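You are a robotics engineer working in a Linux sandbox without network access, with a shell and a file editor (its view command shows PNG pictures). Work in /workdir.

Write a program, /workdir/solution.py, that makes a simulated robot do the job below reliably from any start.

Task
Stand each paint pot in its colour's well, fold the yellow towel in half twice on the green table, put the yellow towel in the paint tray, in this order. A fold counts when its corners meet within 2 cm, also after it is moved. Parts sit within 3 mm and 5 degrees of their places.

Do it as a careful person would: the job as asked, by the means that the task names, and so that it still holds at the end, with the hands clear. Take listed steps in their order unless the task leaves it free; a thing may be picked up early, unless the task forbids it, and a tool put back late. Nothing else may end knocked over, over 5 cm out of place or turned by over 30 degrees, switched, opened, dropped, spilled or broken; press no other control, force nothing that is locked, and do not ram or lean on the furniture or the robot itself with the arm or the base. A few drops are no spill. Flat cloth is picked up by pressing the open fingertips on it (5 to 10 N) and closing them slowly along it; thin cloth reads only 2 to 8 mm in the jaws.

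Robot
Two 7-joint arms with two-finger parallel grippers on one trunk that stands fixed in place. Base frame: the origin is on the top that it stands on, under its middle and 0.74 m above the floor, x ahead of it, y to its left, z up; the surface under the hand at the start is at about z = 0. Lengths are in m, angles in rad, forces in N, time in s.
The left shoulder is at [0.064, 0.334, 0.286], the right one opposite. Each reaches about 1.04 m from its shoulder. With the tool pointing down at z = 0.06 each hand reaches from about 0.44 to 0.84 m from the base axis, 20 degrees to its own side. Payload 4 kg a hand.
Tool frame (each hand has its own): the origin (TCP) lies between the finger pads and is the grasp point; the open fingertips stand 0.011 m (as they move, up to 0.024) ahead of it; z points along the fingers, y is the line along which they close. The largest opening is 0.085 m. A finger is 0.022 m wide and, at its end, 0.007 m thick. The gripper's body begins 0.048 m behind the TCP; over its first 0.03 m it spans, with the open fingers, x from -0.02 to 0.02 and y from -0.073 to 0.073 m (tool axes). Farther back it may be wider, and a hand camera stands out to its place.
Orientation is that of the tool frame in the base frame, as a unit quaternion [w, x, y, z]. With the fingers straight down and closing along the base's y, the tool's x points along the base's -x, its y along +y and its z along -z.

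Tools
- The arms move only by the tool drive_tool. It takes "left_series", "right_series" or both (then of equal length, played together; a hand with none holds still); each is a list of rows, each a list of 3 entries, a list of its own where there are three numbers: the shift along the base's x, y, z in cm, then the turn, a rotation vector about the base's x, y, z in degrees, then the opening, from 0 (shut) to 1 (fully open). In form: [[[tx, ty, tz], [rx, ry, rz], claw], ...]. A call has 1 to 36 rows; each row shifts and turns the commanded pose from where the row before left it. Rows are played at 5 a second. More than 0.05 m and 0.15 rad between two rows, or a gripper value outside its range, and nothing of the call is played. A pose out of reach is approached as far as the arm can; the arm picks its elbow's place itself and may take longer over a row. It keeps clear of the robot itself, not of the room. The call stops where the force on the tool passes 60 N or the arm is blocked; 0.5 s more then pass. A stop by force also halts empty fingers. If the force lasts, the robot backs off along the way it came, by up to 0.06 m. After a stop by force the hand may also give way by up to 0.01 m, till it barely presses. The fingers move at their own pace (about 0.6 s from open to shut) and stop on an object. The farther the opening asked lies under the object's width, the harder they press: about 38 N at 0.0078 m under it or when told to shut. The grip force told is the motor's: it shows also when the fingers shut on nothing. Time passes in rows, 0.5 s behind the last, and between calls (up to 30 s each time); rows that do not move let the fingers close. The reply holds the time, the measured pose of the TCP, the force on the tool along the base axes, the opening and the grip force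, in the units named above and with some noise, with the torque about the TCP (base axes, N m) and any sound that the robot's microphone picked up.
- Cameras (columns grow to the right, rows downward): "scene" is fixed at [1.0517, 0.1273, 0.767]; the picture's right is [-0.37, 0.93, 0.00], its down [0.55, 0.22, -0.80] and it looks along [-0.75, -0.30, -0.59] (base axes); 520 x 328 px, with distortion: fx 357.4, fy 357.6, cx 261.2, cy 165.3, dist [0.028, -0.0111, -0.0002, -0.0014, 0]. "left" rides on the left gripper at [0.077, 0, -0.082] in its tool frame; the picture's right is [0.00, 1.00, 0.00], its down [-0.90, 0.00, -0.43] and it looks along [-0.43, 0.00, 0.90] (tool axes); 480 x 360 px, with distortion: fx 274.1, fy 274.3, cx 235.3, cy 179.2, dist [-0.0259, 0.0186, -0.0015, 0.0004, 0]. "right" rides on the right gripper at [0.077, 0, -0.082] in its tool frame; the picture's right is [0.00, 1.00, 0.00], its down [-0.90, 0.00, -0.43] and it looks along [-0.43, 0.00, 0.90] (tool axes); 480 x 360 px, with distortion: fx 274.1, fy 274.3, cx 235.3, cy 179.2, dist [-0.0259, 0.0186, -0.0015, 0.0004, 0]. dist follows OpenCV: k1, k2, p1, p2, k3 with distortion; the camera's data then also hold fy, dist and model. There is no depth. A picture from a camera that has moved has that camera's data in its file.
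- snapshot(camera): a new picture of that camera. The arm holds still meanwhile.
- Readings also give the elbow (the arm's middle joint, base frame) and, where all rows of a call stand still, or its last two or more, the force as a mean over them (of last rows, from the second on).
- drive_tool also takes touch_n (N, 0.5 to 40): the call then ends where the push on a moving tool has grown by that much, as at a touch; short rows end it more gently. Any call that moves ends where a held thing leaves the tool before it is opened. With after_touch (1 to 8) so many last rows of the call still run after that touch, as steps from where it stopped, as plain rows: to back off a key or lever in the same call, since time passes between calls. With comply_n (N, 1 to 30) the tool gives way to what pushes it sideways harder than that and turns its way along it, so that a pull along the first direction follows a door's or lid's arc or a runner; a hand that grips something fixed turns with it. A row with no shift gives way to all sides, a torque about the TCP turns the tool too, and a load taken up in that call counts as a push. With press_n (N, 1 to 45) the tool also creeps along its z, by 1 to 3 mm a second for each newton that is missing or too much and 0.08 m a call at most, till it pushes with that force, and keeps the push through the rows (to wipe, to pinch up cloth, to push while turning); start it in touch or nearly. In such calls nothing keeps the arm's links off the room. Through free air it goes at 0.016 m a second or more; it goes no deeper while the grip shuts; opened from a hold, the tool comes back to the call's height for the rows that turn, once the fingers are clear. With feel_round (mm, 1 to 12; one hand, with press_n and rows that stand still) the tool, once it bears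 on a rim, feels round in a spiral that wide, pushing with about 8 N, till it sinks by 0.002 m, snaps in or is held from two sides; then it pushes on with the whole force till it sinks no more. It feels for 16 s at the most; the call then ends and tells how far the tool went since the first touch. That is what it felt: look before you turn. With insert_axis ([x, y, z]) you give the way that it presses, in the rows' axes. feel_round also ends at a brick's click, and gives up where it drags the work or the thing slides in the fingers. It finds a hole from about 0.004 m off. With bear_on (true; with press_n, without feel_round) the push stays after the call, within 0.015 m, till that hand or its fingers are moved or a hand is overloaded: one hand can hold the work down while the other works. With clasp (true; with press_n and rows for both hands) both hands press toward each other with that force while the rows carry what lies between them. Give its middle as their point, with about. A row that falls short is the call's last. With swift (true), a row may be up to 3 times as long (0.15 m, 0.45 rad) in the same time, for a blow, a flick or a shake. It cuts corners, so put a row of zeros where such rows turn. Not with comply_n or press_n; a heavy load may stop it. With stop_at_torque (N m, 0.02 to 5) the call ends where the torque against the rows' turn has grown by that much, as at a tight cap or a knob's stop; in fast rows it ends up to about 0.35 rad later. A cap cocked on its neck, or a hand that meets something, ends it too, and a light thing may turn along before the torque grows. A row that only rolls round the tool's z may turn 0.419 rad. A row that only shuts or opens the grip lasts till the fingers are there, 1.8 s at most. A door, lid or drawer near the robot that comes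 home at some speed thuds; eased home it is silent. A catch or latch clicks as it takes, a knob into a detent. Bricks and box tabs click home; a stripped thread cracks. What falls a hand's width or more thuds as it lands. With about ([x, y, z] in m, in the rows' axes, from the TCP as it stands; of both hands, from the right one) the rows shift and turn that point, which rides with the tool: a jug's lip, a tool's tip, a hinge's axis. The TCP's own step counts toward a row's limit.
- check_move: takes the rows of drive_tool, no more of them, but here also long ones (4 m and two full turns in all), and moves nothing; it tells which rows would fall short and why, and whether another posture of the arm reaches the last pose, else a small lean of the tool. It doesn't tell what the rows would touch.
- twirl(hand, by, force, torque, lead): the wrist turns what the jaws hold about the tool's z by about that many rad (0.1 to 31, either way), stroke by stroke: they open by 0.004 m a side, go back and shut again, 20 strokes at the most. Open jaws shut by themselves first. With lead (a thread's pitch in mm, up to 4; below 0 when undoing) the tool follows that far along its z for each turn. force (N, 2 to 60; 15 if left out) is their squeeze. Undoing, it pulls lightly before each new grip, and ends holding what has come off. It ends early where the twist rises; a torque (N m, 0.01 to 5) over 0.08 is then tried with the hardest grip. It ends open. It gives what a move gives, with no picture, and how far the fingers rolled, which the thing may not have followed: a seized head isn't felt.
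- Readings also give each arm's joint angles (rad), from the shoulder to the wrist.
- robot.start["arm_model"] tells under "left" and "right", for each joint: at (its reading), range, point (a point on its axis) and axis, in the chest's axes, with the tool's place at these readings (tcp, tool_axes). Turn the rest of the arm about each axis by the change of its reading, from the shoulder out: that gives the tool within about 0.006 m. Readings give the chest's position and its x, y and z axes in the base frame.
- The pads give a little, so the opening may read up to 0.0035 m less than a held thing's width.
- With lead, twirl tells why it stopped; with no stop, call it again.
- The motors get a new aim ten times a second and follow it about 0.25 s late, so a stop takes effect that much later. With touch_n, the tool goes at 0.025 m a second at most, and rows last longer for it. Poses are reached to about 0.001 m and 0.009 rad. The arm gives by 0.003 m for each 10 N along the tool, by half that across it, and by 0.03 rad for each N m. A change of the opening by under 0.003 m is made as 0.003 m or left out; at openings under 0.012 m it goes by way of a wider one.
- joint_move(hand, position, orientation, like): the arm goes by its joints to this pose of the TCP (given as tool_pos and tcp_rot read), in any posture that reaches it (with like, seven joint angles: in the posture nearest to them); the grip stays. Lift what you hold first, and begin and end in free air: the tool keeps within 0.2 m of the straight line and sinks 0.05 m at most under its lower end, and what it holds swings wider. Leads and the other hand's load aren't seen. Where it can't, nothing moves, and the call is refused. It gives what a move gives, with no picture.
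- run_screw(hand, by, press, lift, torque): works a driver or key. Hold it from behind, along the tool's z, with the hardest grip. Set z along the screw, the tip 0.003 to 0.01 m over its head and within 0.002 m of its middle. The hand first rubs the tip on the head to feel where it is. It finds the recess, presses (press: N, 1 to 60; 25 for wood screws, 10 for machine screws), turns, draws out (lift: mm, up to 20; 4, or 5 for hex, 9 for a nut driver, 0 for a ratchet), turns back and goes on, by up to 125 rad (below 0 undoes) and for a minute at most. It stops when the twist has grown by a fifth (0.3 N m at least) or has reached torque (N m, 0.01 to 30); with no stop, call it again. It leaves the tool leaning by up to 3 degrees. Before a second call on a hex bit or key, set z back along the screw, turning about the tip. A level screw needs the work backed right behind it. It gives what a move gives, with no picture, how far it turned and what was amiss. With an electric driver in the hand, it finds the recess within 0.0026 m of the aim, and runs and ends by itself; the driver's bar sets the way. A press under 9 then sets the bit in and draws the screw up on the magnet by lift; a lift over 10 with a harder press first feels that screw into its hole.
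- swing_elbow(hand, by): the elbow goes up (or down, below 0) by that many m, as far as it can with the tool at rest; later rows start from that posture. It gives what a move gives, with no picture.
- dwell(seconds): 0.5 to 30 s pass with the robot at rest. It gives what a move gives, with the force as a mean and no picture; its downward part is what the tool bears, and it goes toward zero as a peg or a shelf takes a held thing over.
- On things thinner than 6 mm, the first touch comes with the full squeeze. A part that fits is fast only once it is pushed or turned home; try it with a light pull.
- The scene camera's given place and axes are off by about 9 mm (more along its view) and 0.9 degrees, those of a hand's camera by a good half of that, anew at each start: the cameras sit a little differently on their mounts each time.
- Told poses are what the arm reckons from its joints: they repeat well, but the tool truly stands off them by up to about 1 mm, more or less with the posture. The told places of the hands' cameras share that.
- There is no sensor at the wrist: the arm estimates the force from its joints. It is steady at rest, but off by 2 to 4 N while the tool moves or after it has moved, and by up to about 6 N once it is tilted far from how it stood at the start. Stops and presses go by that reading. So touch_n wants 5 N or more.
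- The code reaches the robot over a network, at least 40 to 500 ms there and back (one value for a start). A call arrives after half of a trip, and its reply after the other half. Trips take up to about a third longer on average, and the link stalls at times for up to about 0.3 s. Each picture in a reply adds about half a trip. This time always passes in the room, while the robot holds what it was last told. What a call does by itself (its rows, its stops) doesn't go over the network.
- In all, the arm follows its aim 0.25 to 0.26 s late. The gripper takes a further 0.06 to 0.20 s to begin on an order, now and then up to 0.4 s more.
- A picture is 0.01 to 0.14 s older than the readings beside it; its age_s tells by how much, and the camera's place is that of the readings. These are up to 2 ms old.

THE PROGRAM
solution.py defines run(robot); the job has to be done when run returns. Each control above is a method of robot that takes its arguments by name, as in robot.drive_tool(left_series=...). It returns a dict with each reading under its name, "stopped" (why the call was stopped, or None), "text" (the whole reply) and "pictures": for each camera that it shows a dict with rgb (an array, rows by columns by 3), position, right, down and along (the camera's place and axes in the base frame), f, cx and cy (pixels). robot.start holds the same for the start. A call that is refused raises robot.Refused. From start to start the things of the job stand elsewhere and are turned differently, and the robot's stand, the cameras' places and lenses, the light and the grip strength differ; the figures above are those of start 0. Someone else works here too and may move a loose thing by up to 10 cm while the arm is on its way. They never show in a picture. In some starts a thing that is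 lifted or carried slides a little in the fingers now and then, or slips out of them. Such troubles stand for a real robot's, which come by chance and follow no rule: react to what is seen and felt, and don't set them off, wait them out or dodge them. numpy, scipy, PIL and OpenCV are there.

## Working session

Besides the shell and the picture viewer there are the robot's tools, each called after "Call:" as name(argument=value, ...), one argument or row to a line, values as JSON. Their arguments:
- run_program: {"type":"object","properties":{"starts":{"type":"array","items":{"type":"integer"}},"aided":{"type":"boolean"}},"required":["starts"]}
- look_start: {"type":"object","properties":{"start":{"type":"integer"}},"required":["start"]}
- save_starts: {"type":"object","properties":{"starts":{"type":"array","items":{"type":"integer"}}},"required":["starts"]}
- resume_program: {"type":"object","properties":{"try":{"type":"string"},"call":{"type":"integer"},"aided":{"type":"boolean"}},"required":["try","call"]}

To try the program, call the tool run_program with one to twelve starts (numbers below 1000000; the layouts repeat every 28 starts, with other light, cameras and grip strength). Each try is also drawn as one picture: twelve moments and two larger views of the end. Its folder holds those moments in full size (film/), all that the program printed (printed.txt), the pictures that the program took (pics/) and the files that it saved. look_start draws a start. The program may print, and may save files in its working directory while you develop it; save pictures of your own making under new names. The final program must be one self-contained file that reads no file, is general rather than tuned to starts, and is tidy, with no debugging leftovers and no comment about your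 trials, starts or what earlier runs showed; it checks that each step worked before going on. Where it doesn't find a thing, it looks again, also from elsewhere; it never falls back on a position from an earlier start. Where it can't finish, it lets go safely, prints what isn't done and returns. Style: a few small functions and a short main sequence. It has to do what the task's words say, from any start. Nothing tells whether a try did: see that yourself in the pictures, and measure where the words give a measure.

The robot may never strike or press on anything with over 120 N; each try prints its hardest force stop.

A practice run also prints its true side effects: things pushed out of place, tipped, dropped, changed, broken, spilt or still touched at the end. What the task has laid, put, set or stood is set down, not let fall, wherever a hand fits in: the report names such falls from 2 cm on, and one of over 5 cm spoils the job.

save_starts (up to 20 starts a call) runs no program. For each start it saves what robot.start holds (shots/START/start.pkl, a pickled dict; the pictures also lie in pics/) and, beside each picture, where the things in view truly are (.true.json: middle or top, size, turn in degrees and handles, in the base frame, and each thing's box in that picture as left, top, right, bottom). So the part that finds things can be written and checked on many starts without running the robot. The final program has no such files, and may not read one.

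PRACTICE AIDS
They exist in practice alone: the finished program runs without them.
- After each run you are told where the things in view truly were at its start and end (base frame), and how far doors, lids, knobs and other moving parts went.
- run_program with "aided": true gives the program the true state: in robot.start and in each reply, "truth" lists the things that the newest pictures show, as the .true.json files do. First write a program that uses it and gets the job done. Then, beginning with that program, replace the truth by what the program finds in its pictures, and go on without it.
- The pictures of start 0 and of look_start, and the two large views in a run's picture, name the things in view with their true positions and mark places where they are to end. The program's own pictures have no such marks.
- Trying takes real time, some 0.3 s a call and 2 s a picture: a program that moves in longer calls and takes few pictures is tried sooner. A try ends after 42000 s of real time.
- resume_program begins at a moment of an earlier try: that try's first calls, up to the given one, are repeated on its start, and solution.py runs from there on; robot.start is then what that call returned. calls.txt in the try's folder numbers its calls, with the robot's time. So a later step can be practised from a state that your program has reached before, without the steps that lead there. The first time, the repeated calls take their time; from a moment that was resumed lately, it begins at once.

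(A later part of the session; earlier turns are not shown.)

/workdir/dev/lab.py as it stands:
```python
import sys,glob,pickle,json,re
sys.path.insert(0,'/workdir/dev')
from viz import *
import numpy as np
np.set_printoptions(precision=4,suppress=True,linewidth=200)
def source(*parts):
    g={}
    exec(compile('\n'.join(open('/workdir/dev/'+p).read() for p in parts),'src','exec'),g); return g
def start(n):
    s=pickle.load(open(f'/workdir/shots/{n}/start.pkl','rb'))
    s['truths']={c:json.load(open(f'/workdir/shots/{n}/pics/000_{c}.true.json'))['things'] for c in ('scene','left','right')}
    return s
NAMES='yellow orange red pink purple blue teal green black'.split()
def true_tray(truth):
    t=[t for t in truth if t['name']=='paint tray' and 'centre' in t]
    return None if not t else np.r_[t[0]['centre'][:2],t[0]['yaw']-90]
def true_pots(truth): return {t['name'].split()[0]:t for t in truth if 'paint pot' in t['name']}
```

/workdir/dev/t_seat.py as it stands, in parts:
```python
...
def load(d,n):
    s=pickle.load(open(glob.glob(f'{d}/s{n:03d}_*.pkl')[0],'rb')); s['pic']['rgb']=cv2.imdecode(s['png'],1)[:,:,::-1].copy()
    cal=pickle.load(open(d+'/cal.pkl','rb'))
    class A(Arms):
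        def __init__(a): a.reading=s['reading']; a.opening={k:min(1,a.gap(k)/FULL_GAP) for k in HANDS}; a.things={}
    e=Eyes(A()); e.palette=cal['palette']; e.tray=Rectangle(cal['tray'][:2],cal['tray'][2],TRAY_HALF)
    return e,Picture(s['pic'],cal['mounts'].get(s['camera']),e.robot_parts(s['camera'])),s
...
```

```bash
cd /workdir; cat dev/viz.py | cut -c1-220; grep -E "MOVED|PLAN|SEARCH|INSPECT|LOWER False" runs/018_start40/log.txt | cut -c1-130 | tail -32
```

```text
import numpy as np, cv2, json, pickle
def load(path):
    p=json.load(open(path.replace('.png','.json'))); p={k:(np.array(v) if isinstance(v,list) else v) for k,v in p.items()}
    p['rgb']=cv2.imread(path)[:,:,::-1].copy(); return p
def proj(p,X):
    X=np.asarray(X,float).reshape(-1,3)
    R=np.array([p['right'],p['down'],p['along']]); c=(X-p['position'])@R.T
    K=np.array([[p['f'],0,p['cx']],[0,p['fy'],p['cy']],[0,0,1]])
    return cv2.projectPoints(c,np.zeros(3),np.zeros(3),K,p['dist'])[0].reshape(-1,2)
def ray(p,uv):
    K=np.array([[p['f'],0,p['cx']],[0,p['fy'],p['cy']],[0,0,1]])
    n=cv2.undistortPoints(np.array(uv,float).reshape(-1,1,2),K,p['dist']).reshape(-1,2)
    return np.c_[n,np.ones(len(n))]@np.array([p['right'],p['down'],p['along']])
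def tri(obs):
    A=np.zeros((3,3));b=np.zeros(3)
    for p,uv in obs:
        d=ray(p,uv)[0];d/=np.linalg.norm(d);M=np.eye(3)-np.outer(d,d);A+=M;b+=M@p['position']
    return np.linalg.solve(A,b)
def grid(ims,n):
    h=max(i.shape[0] for i in ims);w=max(i.shape[1] for i in ims)
    ims=[cv2.copyMakeBorder(i,0,h-i.shape[0],0,w-i.shape[1],0) for i in ims]
    while len(ims)%n: ims.append(np.zeros_like(ims[0]))
    return np.vstack([np.hstack(ims[i:i+n]) for i in range(0,len(ims),n)])
import glob,re
def snaps(d):
    out=[]
    for f in sorted(glob.glob(d+'/s[0-9]*.pkl')):
        s=pickle.load(open(f,'rb')); s['pic']['rgb']=cv2.imdecode(s['png'],1)[:,:,::-1].copy(); s['file']=f; out.append(s)
    return out
def towel(s):
    t=[t for t in (s['truth'] or []) if t['name']=='yellow towel']
    return t[0] if t else None
def marked(s,zoom=None,size=(384,288),mark=True):
    im=s['pic']['rgb'][:,:,::-1].copy(); t=towel(s)
    o=np.zeros(2);k=1.0
    if zoom and t is not None:
        c=proj(s['pic'],t['centre'])[0]; d=np.linalg.norm(np.array(t['centre'])-s['pic']['position']); w=zoom*s['pic']['f']/d
        k=size[0]/w; o=c-np.array(size)/2/k
    else: k=size[0]/im.shape[1]
    im=cv2.warpAffine(im,np.array([[k,0,-o[0]*k],[0,k,-o[1]*k]]),size,flags=cv2.INTER_CUBIC)
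    if t is not None and mark:
        for i,uv in enumerate(proj(s['pic'],t['own_corners'])):
            if np.abs(uv).max()<5000: cv2.putText(im,str(i),tuple(np.int32((uv-o)*k+[-4,4])),0,0.45,(0,0,255),1)
    cv2.putText(im,re.search(r'start(\d+)',s['file']).group(1)+' '+s['file'].split('/')[-1][1:4]+' '+s['tag'],(3,14),0,0.5,(255,255,255),1)
    return im
def ortho(pic,c,half=0.25,res=0.001,z=0.0):
    """top view, robot at the bottom (up=+x, left=+y)"""
    n=int(2*half/res); g=(np.arange(n)-n/2+0.5)*res
    X=np.stack([c[0]-g[:,None]+0*g[None],c[1]-g[None]+0*g[:,None],np.full((n,n),z)],-1)
    uv=proj(pic,X).reshape(n,n,2).astype(np.float32)
    return cv2.remap(pic['rgb'][:,:,::-1],uv[...,0],uv[...,1],cv2.INTER_CUBIC)
def omark(s,half=0.25,res=0.0013,c=None):
    t=towel(s); c=np.array(t['centre'][:2] if c is None else c); im=ortho(s['pic'],c,half,res).copy(); n=im.shape[0]
    for i,q in enumerate(t['own_corners']):
        p=(int(n/2-(q[1]-c[1])/res),int(n/2-(q[0]-c[0])/res)); cv2.circle(im,p,2,(0,0,255),-1); cv2.putText(im,str(i),(p[0]+3,p[1]-3),0,0.45,(0,0,255),1)
    cv2.putText(im,re.search(r'start(\d+)',s['file']).group(1)+' '+s['file'].split('/')[-1][1:4]+' '+s['tag'],(3,14),0,0.5,(255,255,255),1)
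    return im
def pair_ortho(a,b,c=None,half=0.27,res=0.0017):
    """stitched top view of a two-camera survey"""
    mid=(np.array(a['reading']['left_tool_pos'])+np.array(a['reading']['right_tool_pos']))/2
    c=np.array([0.33,mid[1]]) if c is None else c
    A,B=ortho(a['pic'],c,half,res),ortho(b['pic'],c,half,res); n=A.shape[0]
    im=np.hstack([A[:,:n//2],B[:,n//2:]]).copy(); t=towel(b) or towel(a)
    if t:
        for i,q in enumerate(t['own_corners']):
            p=(int(n/2-(q[1]-c[1])/res),int(n/2-(q[0]-c[0])/res)); cv2.circle(im,p,2,(0,0,255),-1); cv2.putText(im,str(i),(p[0]+3,p[1]-3),0,0.45,(0,0,255),1)
    cv2.putText(im,re.search(r'start(\d+)',a['file']).group(1)+' '+a['file'].split('/')[-1][1:4]+' '+a['tag'],(3,14),0,0.5,(255,255,255),1)
    return im
def surveys(d,tags):
    S=snaps(d); return [(a,b) for a,b in zip(S,S[1:]) if a['tag']==b['tag'] and a['tag'] in tags and a['camera']=='left' and b['camera']=='right']
MOVED blue True [0.462 0.327 0.029 0.   ] t=267
PLAN purple (np.float64(1.4), 'left', array([  0.167,  -0.135,   0.052, 105.   ,   0.   ,   0.   ]), array([  0.487,   0.3  ,   0.
MOVED purple True [0.489 0.299 0.029 0.   ] t=288
PLAN pink (np.float64(6.3), 'left', array([ -0.02 ,   0.158,   0.051,  30.   , -24.   ,   0.   ]), array([  0.518,   0.27 ,   0.05
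LOWER False [  0.5171   0.2702   0.0549 134.4351 -23.6826  -0.123 ] [ 0.001   0.0011  0.0207  0.0248 -0.3049 -0.0745]
MOVED pink True [0.514 0.274 0.029 0.   ] t=325
PLAN red (np.float64(1.4), 'left', array([ 0.08 , -0.134,  0.052, 90.   ,  0.   ,  0.   ]), array([  0.539,   0.247,   0.057, 134.
MOVED red True [0.541 0.246 0.029 0.   ] t=346
PLAN orange (np.float64(6.1), 'left', array([ -0.154,  -0.058,   0.051, 345.   , -24.   ,   0.   ]), array([  0.569,   0.217,   0.
SEARCH orange [-0.1552 -0.058 ]
INSPECT orange [-0.1552 -0.058 ] (array([-0.1529, -0.0595,  0.0225]), array([-0.0025,  0.0043,  1.    ])) true [-0.152 -0.06   0.0
MOVED orange False [-0.152 -0.06   0.024  0.   ] t=502
PLAN orange (np.float64(5.8), 'left', array([ -0.157,  -0.059,   0.05 ,   0.   , -24.141,   0.   ]), array([  0.568,   0.218,   0.
SEARCH orange [-0.1563 -0.0581]
INSPECT orange [-0.1563 -0.0581] (array([-0.1539, -0.0587,  0.0227]), array([-0.0021,  0.0029,  1.    ])) true [-0.153 -0.059  0.0
MOVED orange False [-0.153 -0.059  0.024  0.   ] t=675
PLAN yellow (np.float64(5.4), 'left', array([  0.132,   0.144,   0.051, 135.   , -24.   ,   0.   ]), array([  0.594,   0.19 ,   0.
MOVED yellow True [0.594 0.192 0.029 0.   ] t=719
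PLAN orange (np.float64(5.8), 'left', array([ -0.158,  -0.059,   0.05 ,   0.   , -24.122,   0.   ]), array([  0.571,   0.217,   0.
MOVED orange False [-0.153 -0.059  0.024  0.   ] t=729
PLAN orange (np.float64(5.8), 'left', array([ -0.158,  -0.059,   0.05 ,   0.   , -24.122,   0.   ]), array([  0.571,   0.217,   0.
SEARCH orange [-0.156  -0.0577]
INSPECT orange [-0.156  -0.0577] (array([-0.154 , -0.0585,  0.0229]), array([-0.0103,  0.0006,  0.9999])) true [-0.153 -0.058  0.0
MOVED orange False [-0.153 -0.058  0.024  0.   ] t=859
PLAN orange (np.float64(5.9), 'left', array([ -0.158,  -0.059,   0.05 ,   0.   , -24.588,   0.   ]), array([  0.567,   0.217,   0.
SEARCH orange [-0.1562 -0.0573]
INSPECT orange [-0.1562 -0.0573] (array([-0.1542, -0.0572,  0.0228]), array([-0.0066,  0.0018,  1.    ])) true [-0.154 -0.057  0.0
MOVED orange False [-0.154 -0.057  0.024  0.   ] t=1021
PLAN orange (np.float64(5.8), 'left', array([ -0.158,  -0.057,   0.05 ,   0.   , -24.376,   0.   ]), array([  0.568,   0.218,   0.
SEARCH orange [-0.1536 -0.0559]
INSPECT orange [-0.1536 -0.0559] (array([-0.1534, -0.0567,  0.0231]), array([-0.0083, -0.0047,  1.    ])) true [-0.153 -0.056  0.0
MOVED orange False [-0.153 -0.056  0.024  0.   ] t=1173
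```

```bash
cd /workdir; sed -n '/PLAN orange/,/SEARCH orange/p' runs/018_start40/log.txt | head -24 | cut -c1-200; python3 - <<'E'
import sys; sys.path.insert(0,'dev')
from lab import *
g=source('p1_motion.py'); globals().update(g)
import time
cal=pickle.load(open('runs/018_start40/cal.pkl','rb')); print(cal['table'])
E
```

```text
PLAN orange (np.float64(6.1), 'left', array([ -0.154,  -0.058,   0.051, 345.   , -24.   ,   0.   ]), array([  0.569,   0.217,   0.056, 134.176, -24.   ,   0.   ]), array([0., 0., 1.]))
[143] t=354.1 r=1096 L 14  [0.2718, 0.5828, 0.2794] F [1.2, 0.8, 0.3] gap 0.0524 q [-0.4, 0.1, 0.5, 1.9, -0.0, 1.2, 0.1]  
[145] t=366.2 r=1133 L 36  [-0.0762, 0.1019, 0.1994] F [0.9, 1.5, 0.3] gap 0.0524 q [0.2, -0.4, -1.7, 2.1, -0.2, 1.0, 1.4]  
[146] t=368.5 r=1142 L 8  [-0.1545, -0.0589, 0.1128] F [2.5, 1.4, -0.2] gap 0.0524 q [-0.3, -0.9, -2.1, 1.6, -0.4, 1.1, 1.6]  
[147] snap left 
NOTED [('orange', np.float64(0.2))]
CONFIRM orange True [-0.1511 -0.0591  0.0235] [0. 0. 1.] true [-0.151 -0.059  0.024  0.   ]
[148] t=369.9 r=1149 L 2  [-0.1549, -0.0579, 0.0804] F [2.9, 2.8, 0.4] gap 0.0524 q [-0.3, -1.0, -2.1, 1.7, -0.4, 1.0, 1.6]  
[149] t=371.7 r=1155 L 6 {'touch_n': 10} [-0.1548, -0.0578, 0.051] F [2.4, 0.7, 2.1] gap 0.0524 q [-0.3, -1.0, -2.2, 1.7, -0.5, 0.9, 1.6]  
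[150] t=373.3 r=1162 L 1  [-0.1549, -0.058, 0.0512] F [2.4, 0.4, 2.5] gap 0.0332 q [-0.3, -1.0, -2.2, 1.7, -0.5, 0.9, 1.6]  
[151] t=376.2 r=1177 L 4  [-0.1549, -0.0578, 0.0814] F [1.5, 0.1, 0.9] gap 0.0332 q [-0.3, -1.0, -2.1, 1.7, -0.4, 1.0, 1.6]  
[152] t=377.2 r=1182 L 2  [-0.1549, -0.0579, 0.0624] F [1.3, -0.5, 0.1] gap 0.0332 q [-0.3, -1.0, -2.2, 1.7, -0.4, 1.0, 1.6]  
[153] t=378.1 r=1186 L 1  [-0.1547, -0.0579, 0.0606] F [0.9, -0.2, 0.2] gap 0.0332 q [-0.3, -1.0, -2.2, 1.7, -0.4, 1.0, 1.6]  
[154] t=379.3 r=1191 L 3 {'touch_n': 10} [-0.1559, -0.0587, 0.0511] F [-0.5, 1.0, 5.4] gap 0.0332 q [-0.3, -1.0, -2.2, 1.7, -0.5, 0.9, 1.6]  
LOWER True [ -0.1549  -0.058    0.0512 -15.1183 -24.3045   0.3178] [-0.001  -0.0007 -0.0001  0.0335  0.2074 -0.1542]
[155] t=380.9 r=1199 L 1  [-0.1559, -0.0586, 0.051] F [0.4, 0.8, 0.5] gap 0.0524 q [-0.3, -1.0, -2.2, 1.7, -0.5, 0.9, 1.6]  
[156] t=382.2 r=1204 L 3  [-0.1552, -0.058, 0.1113] F [2.0, 0.7, 0.7] gap 0.0524 q [-0.3, -0.9, -2.1, 1.6, -0.4, 1.1, 1.6]  
[158] t=406.3 r=1288 L 36  [0.2718, 0.5831, 0.2804] F [0.7, 1.5, -0.1] gap 0.0524 q [0.3, 0.3, 1.5, 1.9, -0.3, 1.3, 0.4]  
[160] t=415.8 r=1317 L 21  [0.4826, 0.3361, 0.2476] F [2.4, 1.8, 0.3] gap 0.0853 q [-0.5, 0.4, -0.6, 1.6, 0.3, 1.2, 1.6]  
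[161] snap left 
  edges 3 [  0.5593   0.3712 -45.791 ] share 0.99 194
  edges 3 [  0.557    0.369  134.5119] share 0.55 121
  edges 3 [  0.5593   0.3712 -45.791 ] share 0.99 194
[163] t=425.5 r=1349 L 28  [0.5726, 0.2876, 0.2479] F [-0.1, 1.1, -0.6] gap 0.0853 q [0.5, 0.6, 0.8, 1.4, -0.4, 1.3, -1.6]  
[  0.2719   0.2607 -45.1896]
```

```bash
cd /workdir; wc -l dev/p*.py; ls runs | tail -15
```

```text
   383 dev/p1_motion.py
   310 dev/p1_old.py
   350 dev/p1_old2.py
   327 dev/p2_vision.py
   503 dev/p3_pots.py
   494 dev/p3_v017.py
   466 dev/p4_towel.py
   436 dev/p4_v017.py
    48 dev/p5_main.py
    14 dev/pinchlog.py
  3331 total
017_start92
017_start98
017_start99
018_start30
018_start32
018_start35
018_start38
018_start40
018_start41
018_start44
018_start45
018_start46
018_start48
018_start49
018_start50
```

```bash
cd /workdir; cat dev/p1_motion.py
```

```text
"""Stand the paint pots in their wells, fold the towel twice and lay it in the tray."""
from collections import namedtuple
from contextlib import suppress
from itertools import product

import cv2
import numpy as np
from scipy import ndimage
from scipy.optimize import least_squares
from scipy.spatial.transform import Rotation

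# A pose is [x, y, z, yaw, tilt, roll] in m and degrees. At yaw 0 the fingers close along the base's y and
# the camera is on the -x side; tilt leans the hand about the closing line (below 0: to the camera's side), and
# roll leans it across that line.

HANDS, SIDE = ("left", "right"), {"left": 1, "right": -1}
SHOULDER = {"left": np.array([0.06, 0.33, 0.286]), "right": np.array([0.06, -0.33, 0.286])}
UPPER_ARM, FOREARM, HAND_LENGTH = 0.4208, 0.3143, 0.3095
FULL_GAP, TIP = 0.085, 0.024
TRAVEL_Z = 0.16


class GiveUp(Exception):
    """A step cannot be finished."""


# ---------------------------------------------------------------- small geometry

def wrap(degrees):
    return (degrees + 180.0) % 360.0 - 180.0


def unit(v):
    return v / np.maximum(np.linalg.norm(v, axis=-1, keepdims=True), 1e-9)


def heading(v):
    return np.degrees(np.arctan2(v[..., 1], v[..., 0]))


def direction(degrees):
    return np.stack([np.cos(np.radians(degrees)), np.sin(np.radians(degrees))], -1)


def left_of(v):
    return np.stack([-v[..., 1], v[..., 0]], -1)


def distance(a, b):
    return np.linalg.norm(np.asarray(a) - np.asarray(b), axis=-1)


def pose_at(xy, z, yaw, tilt=0.0, roll=0.0):
    return np.array([xy[0], xy[1], z, yaw, tilt, roll], float)


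def at_height(pose, z):
    return pose_at(pose, z, *pose[3:])


def lifted(pose, by):
    return at_height(pose, pose[2] + by)


def tool_axes(poses):
    """Rotation matrices whose columns are the tool's x, y and z."""
    turns = Rotation.from_euler("ZYX", np.reshape(poses[..., 3:], (-1, 3)), degrees=True)
    return turns.as_matrix().reshape(poses.shape[:-1] + (3, 3)) * [-1, 1, -1]


def tool_angles(axes, near):
    """Yaw, tilt and roll of a tool frame, with the yaw in the same turn as near."""
    angles = Rotation.from_matrix(axes * [-1, 1, -1]).as_euler("ZYX", degrees=True)
    angles[..., 0] = near + wrap(angles[..., 0] - near)
    return angles


def finger_length(opening):
    """How far the fingertips stand ahead of the TCP; they swing back as they open."""
    return TIP - 0.053 * (1 - np.sqrt(1 - np.clip(0.746 * np.asarray(opening) - 0.088, 0, 1) ** 2))


def with_tips_at(poses, opening=0.0):
    """The poses that bring the fingertips, not the TCP, to the given places."""
    poses = np.array(poses, float)
    poses[..., :3] -= finger_length(opening) * tool_axes(poses)[..., 2]
    return poses


# ---------------------------------------------------------------- the arms' reach and room

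def balls_along(a, b, count, radius):
    """Balls [x, y, z, r] on the line from a to b."""
    a, b = np.asarray(a, float)[..., None, :], np.asarray(b, float)[..., None, :]
    centres = a + (b - a) * np.linspace(0, 1, count)[:, None]
    return np.concatenate([centres, np.full(centres.shape[:-1] + (1,), radius)], -1)


TRUNK = np.vstack([balls_along([-0.008, 0, 0.1], [-0.17, 0, 0.9], 22, 0.028),
                   balls_along([-0.09, 0, 0.082], [0.04, 0, 0.082], 6, 0.034), [[0, 0, 0.02, 0.052]]]
                  + [balls_along(s * [1, 1, 0], s - [0, 0, 0.1], 6, 0.05) for s in SHOULDER.values()]
                  + [balls_along(s - [0, 0, 0.05], s, 2, 0.062) for s in SHOULDER.values()])


def hand_balls(opening):
    """The hand in its tool frame: six balls for the fingers, then body, cameras and wrist."""
    half = opening * FULL_GAP / 2
    sides = [[0, half + 0.003, 0.013, 0.011], [0, half + 0.009, -0.01, 0.013], [0, half + 0.014, -0.036, 0.018],
             [0, 0.045, -0.07, 0.028], [0.06, 0.025, -0.17, 0.03]]
    middle = [[0.085, 0, -0.092, 0.028], [0, 0, -0.09, 0.04], [0, 0, -0.14, 0.047], [0, 0, -0.19, 0.047],
              [0, 0, -0.25, 0.05], [0, 0, -HAND_LENGTH, 0.06]]
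    return np.array([[x, s * y, z, r] for x, y, z, r in sides for s in (1, -1)] + middle)


def carried(poses, local):
    """Points or balls of the tool frame in the base frame."""
    centres = poses[..., None, :3] + np.einsum("...ij,kj->...ki", tool_axes(poses), local[:, :3])
    return np.concatenate([centres, np.broadcast_to(local[:, 3:], centres.shape[:-1] + local[0, 3:].shape)], -1)


def posture(hand, poses):
    """Elbow, wrist and the least angle (degrees) that a joint has to spare, with the elbow up."""
    axes = tool_axes(poses)
    wrist = poses[..., :3] - HAND_LENGTH * axes[..., 2]
    reach = wrist - SHOULDER[hand]
    span = np.linalg.norm(reach, axis=-1)
    outward = unit(reach * [1, 1, 0])
    lift = np.arcsin(reach[..., 2] / span) + np.arccos(
        np.clip((UPPER_ARM ** 2 + span ** 2 - FOREARM ** 2) / (2 * UPPER_ARM * span), -1, 1))
    elbow = SHOULDER[hand] + UPPER_ARM * (np.cos(lift)[..., None] * outward + np.sin(lift)[..., None] * [0, 0, 1])
    forearm = unit(wrist - elbow)
    hinge = unit(np.cross(forearm, axes[..., 2]))

    def angle(a, b):
        return np.degrees(np.arccos(np.clip(np.sum(a * b, -1), -1, 1)))

    elbow_bend, wrist_bend = angle(unit(elbow - SHOULDER[hand]), forearm), angle(forearm, axes[..., 2])
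    spare = [143 - elbow_bend, elbow_bend - 20, 114 - wrist_bend, wrist_bend - 12,
             166 - angle(hinge, -axes[..., 1]), 120 - angle(hinge, np.cross([0, 0, 1], outward)),
             165 - np.abs(heading(outward))]
    return elbow, wrist, np.min(spare, 0)


def arm_balls(hand, poses, opening, elbow=None):
    """Balls that cover the hand (first 16), the forearm (5) and the upper arm (5)."""
    planned_elbow, wrist, _ = posture(hand, poses)
    elbow = planned_elbow if elbow is None else elbow
    return np.concatenate([carried(poses, hand_balls(opening)),
                           balls_along(wrist + 0.2 * (elbow - wrist), elbow, 5, 0.055),
                           balls_along(elbow + 0.15 * (SHOULDER[hand] - elbow),
                                       elbow + 0.85 * (SHOULDER[hand] - elbow), 5, 0.055)], -2)


def ball_gap(a, b):
    """The least gap between two sets of balls."""
    gaps = distance(a[..., :, None, :3], b[..., None, :, :3]) - a[..., :, None, 3] - b[..., None, :, 3]
    return gaps.min((-1, -2), initial=1.0)


class Rectangle:
    """A level rectangle: its middle, the heading of its own x and its half sizes."""

    def __init__(self, middle, yaw, half):
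        self.middle, self.yaw, self.half = np.array(middle, float), float(yaw), np.array(half, float)
        self.axes = np.array([direction(self.yaw), direction(self.yaw + 90.0)])

    def local(self, xy):
        return (np.asarray(xy)[..., :2] - self.middle) @ self.axes.T

    def world(self, local):
        return self.middle + np.asarray(local) @ self.axes

    def place(self):
        return np.r_[self.middle, self.yaw]

    def corners(self):
        return self.world(self.half * [[-1, -1], [1, -1], [1, 1], [-1, 1]])

    def depth(self, xy):
        """How far inside the points lie; below 0 outside."""
        return (self.half - np.abs(self.local(xy))).min(-1)


class Arms:
    """Moves the hands, and keeps them off the trunk, each other, the wall and the things on the table."""

    def __init__(self, robot):
        self.robot = robot
        self.reading = dict(robot.start)
        self.opening = {hand: min(1.0, self.gap(hand) / FULL_GAP) for hand in HANDS}
        self.table = None
        self.things = {}
        self.load = {}
        self.random = np.random.default_rng(0)

    def gap(self, hand):
        return self.reading[hand + "_finger_gap"]

    def pose(self, hand):
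        """Where the hand is; its yaw is counted so that it follows the last joint without a jump."""
        w, x, y, z = self.reading[hand + "_tcp_rot"]
        axes, position = Rotation.from_quat([x, y, z, w]).as_matrix(), np.array(self.reading[hand + "_tool_pos"])
        last_joint = np.degrees(self.reading[hand + "_joint angles"][6]) * -SIDE[hand]
        bearing = heading(position - HAND_LENGTH * axes[:, 2] - SHOULDER[hand])
        return np.r_[position, tool_angles(axes, bearing + 180 + last_joint)]

    def tips(self, hand):
        pose = self.pose(hand)
        return pose[:3] + finger_length(self.opening[hand]) * tool_axes(pose)[:, 2]

    @staticmethod
    def bearing(hand, poses):
        return heading(poses[..., :3] - HAND_LENGTH * tool_axes(poses)[..., 2] - SHOULDER[hand])

    def twist(self, hand, poses):
        """How far the last joint is turned from its middle."""
        return wrap(poses[..., 3] - self.bearing(hand, poses) - 180)

    def unwound(self, hand, pose):
        """The same pose with the yaw that the last joint can take."""
        return pose_at(pose, pose[2], self.bearing(hand, pose) + 180 + self.twist(hand, pose), *pose[4:])

    def room(self, hand, poses, opening=None, ignore=(), other=None):
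        """For each pose the least clearance in m; a joint near its end counts 1 mm a degree.

        other gives the other hand's poses; by default it stays where it is, with False it is left out."""
        poses = np.atleast_2d(poses)
        balls = arm_balls(hand, poses, self.opening[hand] if opening is None else opening)
        gaps = [posture(hand, poses)[2] / 1000, ball_gap(balls[:, :21], TRUNK) - 0.005,
                ball_gap(balls[:, :14], balls[:, 21:]), (balls[:, 6:, 2] - balls[:, 6:, 3]).min(1) - 0.012]
        partner = other_hand(hand)
        if other is None:
            elbow = np.array(self.reading[partner + "_elbow"])
            gaps.append(ball_gap(balls, arm_balls(partner, self.pose(partner), self.opening[partner], elbow)) - 0.02)
        elif other is not False:
            gaps.append(ball_gap(balls, arm_balls(partner, np.atleast_2d(other), self.opening[partner])) - 0.01)
        things = [b for name, b in self.things.items() if name not in ignore]
        if things:
            gaps.append(ball_gap(balls[:, :16], np.vstack(things)))
        if hand in self.load:
            gaps.append(ball_gap(carried(poses, self.load[hand]), np.vstack(things + [TRUNK])))
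        if self.table is not None:
            sill = np.where(balls[..., 2] - balls[..., 3] < 0.14, 0.045, 0.005)
            local = self.table.local(balls)
            gaps.append((local[..., 0] + self.table.half[0] - balls[..., 3] - sill).min(1))
            gaps.append((self.table.half[1] + 0.25 - np.abs(local[..., 1])).min(1))
        return np.min(gaps, 0)

    def line(self, start, goal, count):
        return start + (goal - start) * np.linspace(0, 1, count + 1)[1:, None]

    def arc(self, hand, start, goal):
        """Poses from start to goal that swing about the arm's own foot."""
        ends = np.array([start, goal])
        offset = ends[:, :2] - SHOULDER[hand][:2]
        ends[:, 0], ends[:, 1] = np.linalg.norm(offset, axis=1), heading(offset)
        change = np.abs(ends[1] - ends[0])
        length = np.linalg.norm([change[0], change[2], np.radians(change[1]) * ends[:, 0].max()])
        poses = self.line(ends[0], ends[1], int(max(length / 0.048, np.linalg.norm(change[3:]) / 7.5)) + 1)
        poses[:, :2] = SHOULDER[hand][:2] + poses[:, :1] * direction(poses[:, 1])
        return poses

    def route(self, hand, goal, lowest=TRAVEL_Z):
        """A clear way to goal: up, round about at a safe height, and down."""
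        start, goal = self.pose(hand), self.unwound(hand, goal)
        first, last = at_height(start, max(start[2], lowest)), at_height(goal, max(goal[2], lowest))
        rise = self.line(start, first, int(np.ceil((first[2] - start[2]) / 0.048)))
        fall = self.line(last, goal, int(np.ceil((last[2] - goal[2]) / 0.048)))
        allowed = min(0.0, self.room(hand, np.array([start, first, last])).min() - 0.003)
        found = []
        for attempt in range(400):
            vias = [self.via(hand, first, last, lowest) for _ in range((attempt > 0) + (attempt > 60))]
            stops = [first] + vias + [last]
            path = np.vstack([self.arc(hand, a, b) for a, b in zip(stops, stops[1:])])
            if self.room(hand, path).min() >= allowed:
                found.append(path)
                if attempt == 0 or len(found) == 6:
                    break
        if found:
            return np.vstack([rise, min(found, key=lambda path: len(path) + 100 * path[:, 2].mean()), fall])
        return None

    def via(self, hand, start, goal, lowest):
        pose = start + (goal - start) * self.random.uniform(0.05, 0.95)
        swing = heading(pose[:2] - SHOULDER[hand][:2]) + self.random.normal(0, 20)
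        xy = SHOULDER[hand][:2] + self.random.uniform(0.15, 0.55) * direction(swing)
        return self.unwound(hand, pose_at(xy, lowest + 0.28 * self.random.uniform() ** 3,
                                          pose[3] + self.random.normal(0, 30), *pose[4:] * self.random.uniform()))

    def play(self, paths, openings=None, **options):
        """Drives the hands through lists of poses, a row for each; returns why it stopped, if it did."""
        count = max(len(path) for path in paths.values())
        series, stopped = {}, None
        for hand, path in paths.items():
            path = np.vstack([self.pose(hand), path] + [path[-1:]] * (count - len(path)))
            grips = np.broadcast_to((openings or {}).get(hand, self.opening[hand]), count)
            turns = Rotation.from_matrix(tool_axes(path))
            shifts, turns = 100 * np.diff(path[:, :3], axis=0), (turns[1:] * turns[:-1].inv()).as_rotvec(degrees=True)
            series[hand] = [[shift.round(3).tolist(), turn.round(3).tolist(), float(grip)]
                            for shift, turn, grip in zip(shifts, turns, grips)]
        for row in range(0, count, 36):
            reply = self.robot.drive_tool(**{h + "_series": s[row:row + 36] for h, s in series.items()}, **options)
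            self.reading.update(reply)
            self.opening.update({hand: rows[row:row + 36][-1][2] for hand, rows in series.items()})
            stopped = reply["stopped"] or next((key for key in reply if "out of reach" in key), None)
            if stopped:
                break
        return stopped

    def straight(self, stops, step=0.045):
        """Rows along straight lines through each hand's stops, the hands keeping time with each other."""
        chains = {h: np.array([self.pose(h)] + [self.unwound(h, p) for p in poses]) for h, poses in stops.items()}
        changes = np.abs([np.diff(chain, axis=0) for chain in chains.values()])
        counts = np.maximum(np.linalg.norm(changes[..., :3], axis=-1) / step,
                            changes[..., 3:].sum(-1) / 8.4).max(0).astype(int) + 1
        return {hand: np.vstack([self.line(a, b, n) for a, b, n in zip(chain, chain[1:], counts)])
                for hand, chain in chains.items()}

    def leaning(self, hand, tips, yaw, aside):
        """The fingertips at a place, the hand leaning aside (degrees, [x, y]) and along its arm as the joints need."""
        leans = aside + np.outer(sorted(range(-48, 61, 3), key=abs), -unit(tips[:2] - SHOULDER[hand][:2]))
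        turns = Rotation.from_rotvec(np.c_[left_of(leans), np.zeros(len(leans))], degrees=True)
        axes = turns.as_matrix() @ tool_axes(pose_at(tips, 0, yaw))
        poses = with_tips_at(np.c_[np.tile(tips, (len(leans), 1)), tool_angles(axes, yaw)])
        return poses[np.argmax(np.minimum(posture(hand, poses)[2], 8))]

    def pair_room(self, paths):
        return min(self.room(h, path, other=paths.get(other_hand(h))).min() for h, path in paths.items())

    def move(self, hand, *stops, step=0.045, opening=None, **options):
        return self.play(self.straight({hand: stops}, step), None if opening is None else {hand: opening}, **options)

    def grip(self, openings):
        return self.play(self.straight({hand: [self.pose(hand)] for hand in openings}), openings)

    def travel(self, hand, goal, opening=None, lowest=TRAVEL_Z):
        path = self.route(hand, goal, lowest)
        if path is None:
            return "no clear way"
        return self.play({hand: path}, None if opening is None else {hand: opening})

    def untwist(self, hand):
        """Brings the elbow back over the arm's foot when it has drifted aside."""
        if abs(self.reading[hand + "_joint angles"][2]) < 0.45 or self.tips(hand)[2] < 0.07:
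            return
        pose, side = self.pose(hand), SIDE[hand]
        (elbow, wrist, _), bearing = posture(hand, pose), self.bearing(hand, pose)
        upper, fore = unit(elbow - SHOULDER[hand]), unit(wrist - elbow)
        like = [-side * np.radians(bearing), np.arcsin(upper[:2] @ direction(bearing)), 0, np.arccos(upper @ fore), 0,
                np.arccos(fore @ tool_axes(pose)[:, 2]), -side * np.radians(self.twist(hand, pose))]
        try:
            self.reading.update(self.robot.joint_move(hand=hand, position=self.reading[hand + "_tool_pos"],
                                                      orientation=self.reading[hand + "_tcp_rot"],
                                                      like=[float(angle) for angle in like]))
        except self.robot.Refused:
            pass

    def go(self, hand, goal, opening=None, lowest=TRAVEL_Z):
        """Takes an empty hand to goal with the other one out of its way; returns why it did not get there."""
        self.rest(other_hand(hand))
        self.untwist(hand)
        stopped = self.travel(hand, goal, opening, lowest)
        if stopped:
            self.travel(hand, self.rest_pose(hand))
            self.untwist(hand)
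            stopped = self.travel(hand, goal, opening, lowest)
        return stopped

    def rest_pose(self, hand):
        """Out of the other arm's way, to its own side."""
        side = SIDE[hand]
        poses = np.array([pose_at(SHOULDER[hand][:2] + reach * direction(side * swing), 0.28, side * swing + 180)
                          for swing in (65, 50, 35, 20, 5) for reach in (0.33, 0.27)])
        return poses[np.argmax(self.room(hand, poses, other=False) > 0.004)]

    def rest(self, hand):
        if distance(self.pose(hand)[:3], self.rest_pose(hand)[:3]) > 0.05:
            self.travel(hand, self.rest_pose(hand))
            self.untwist(hand)


def other_hand(hand):
    return HANDS[1 - HANDS.index(hand)]
```

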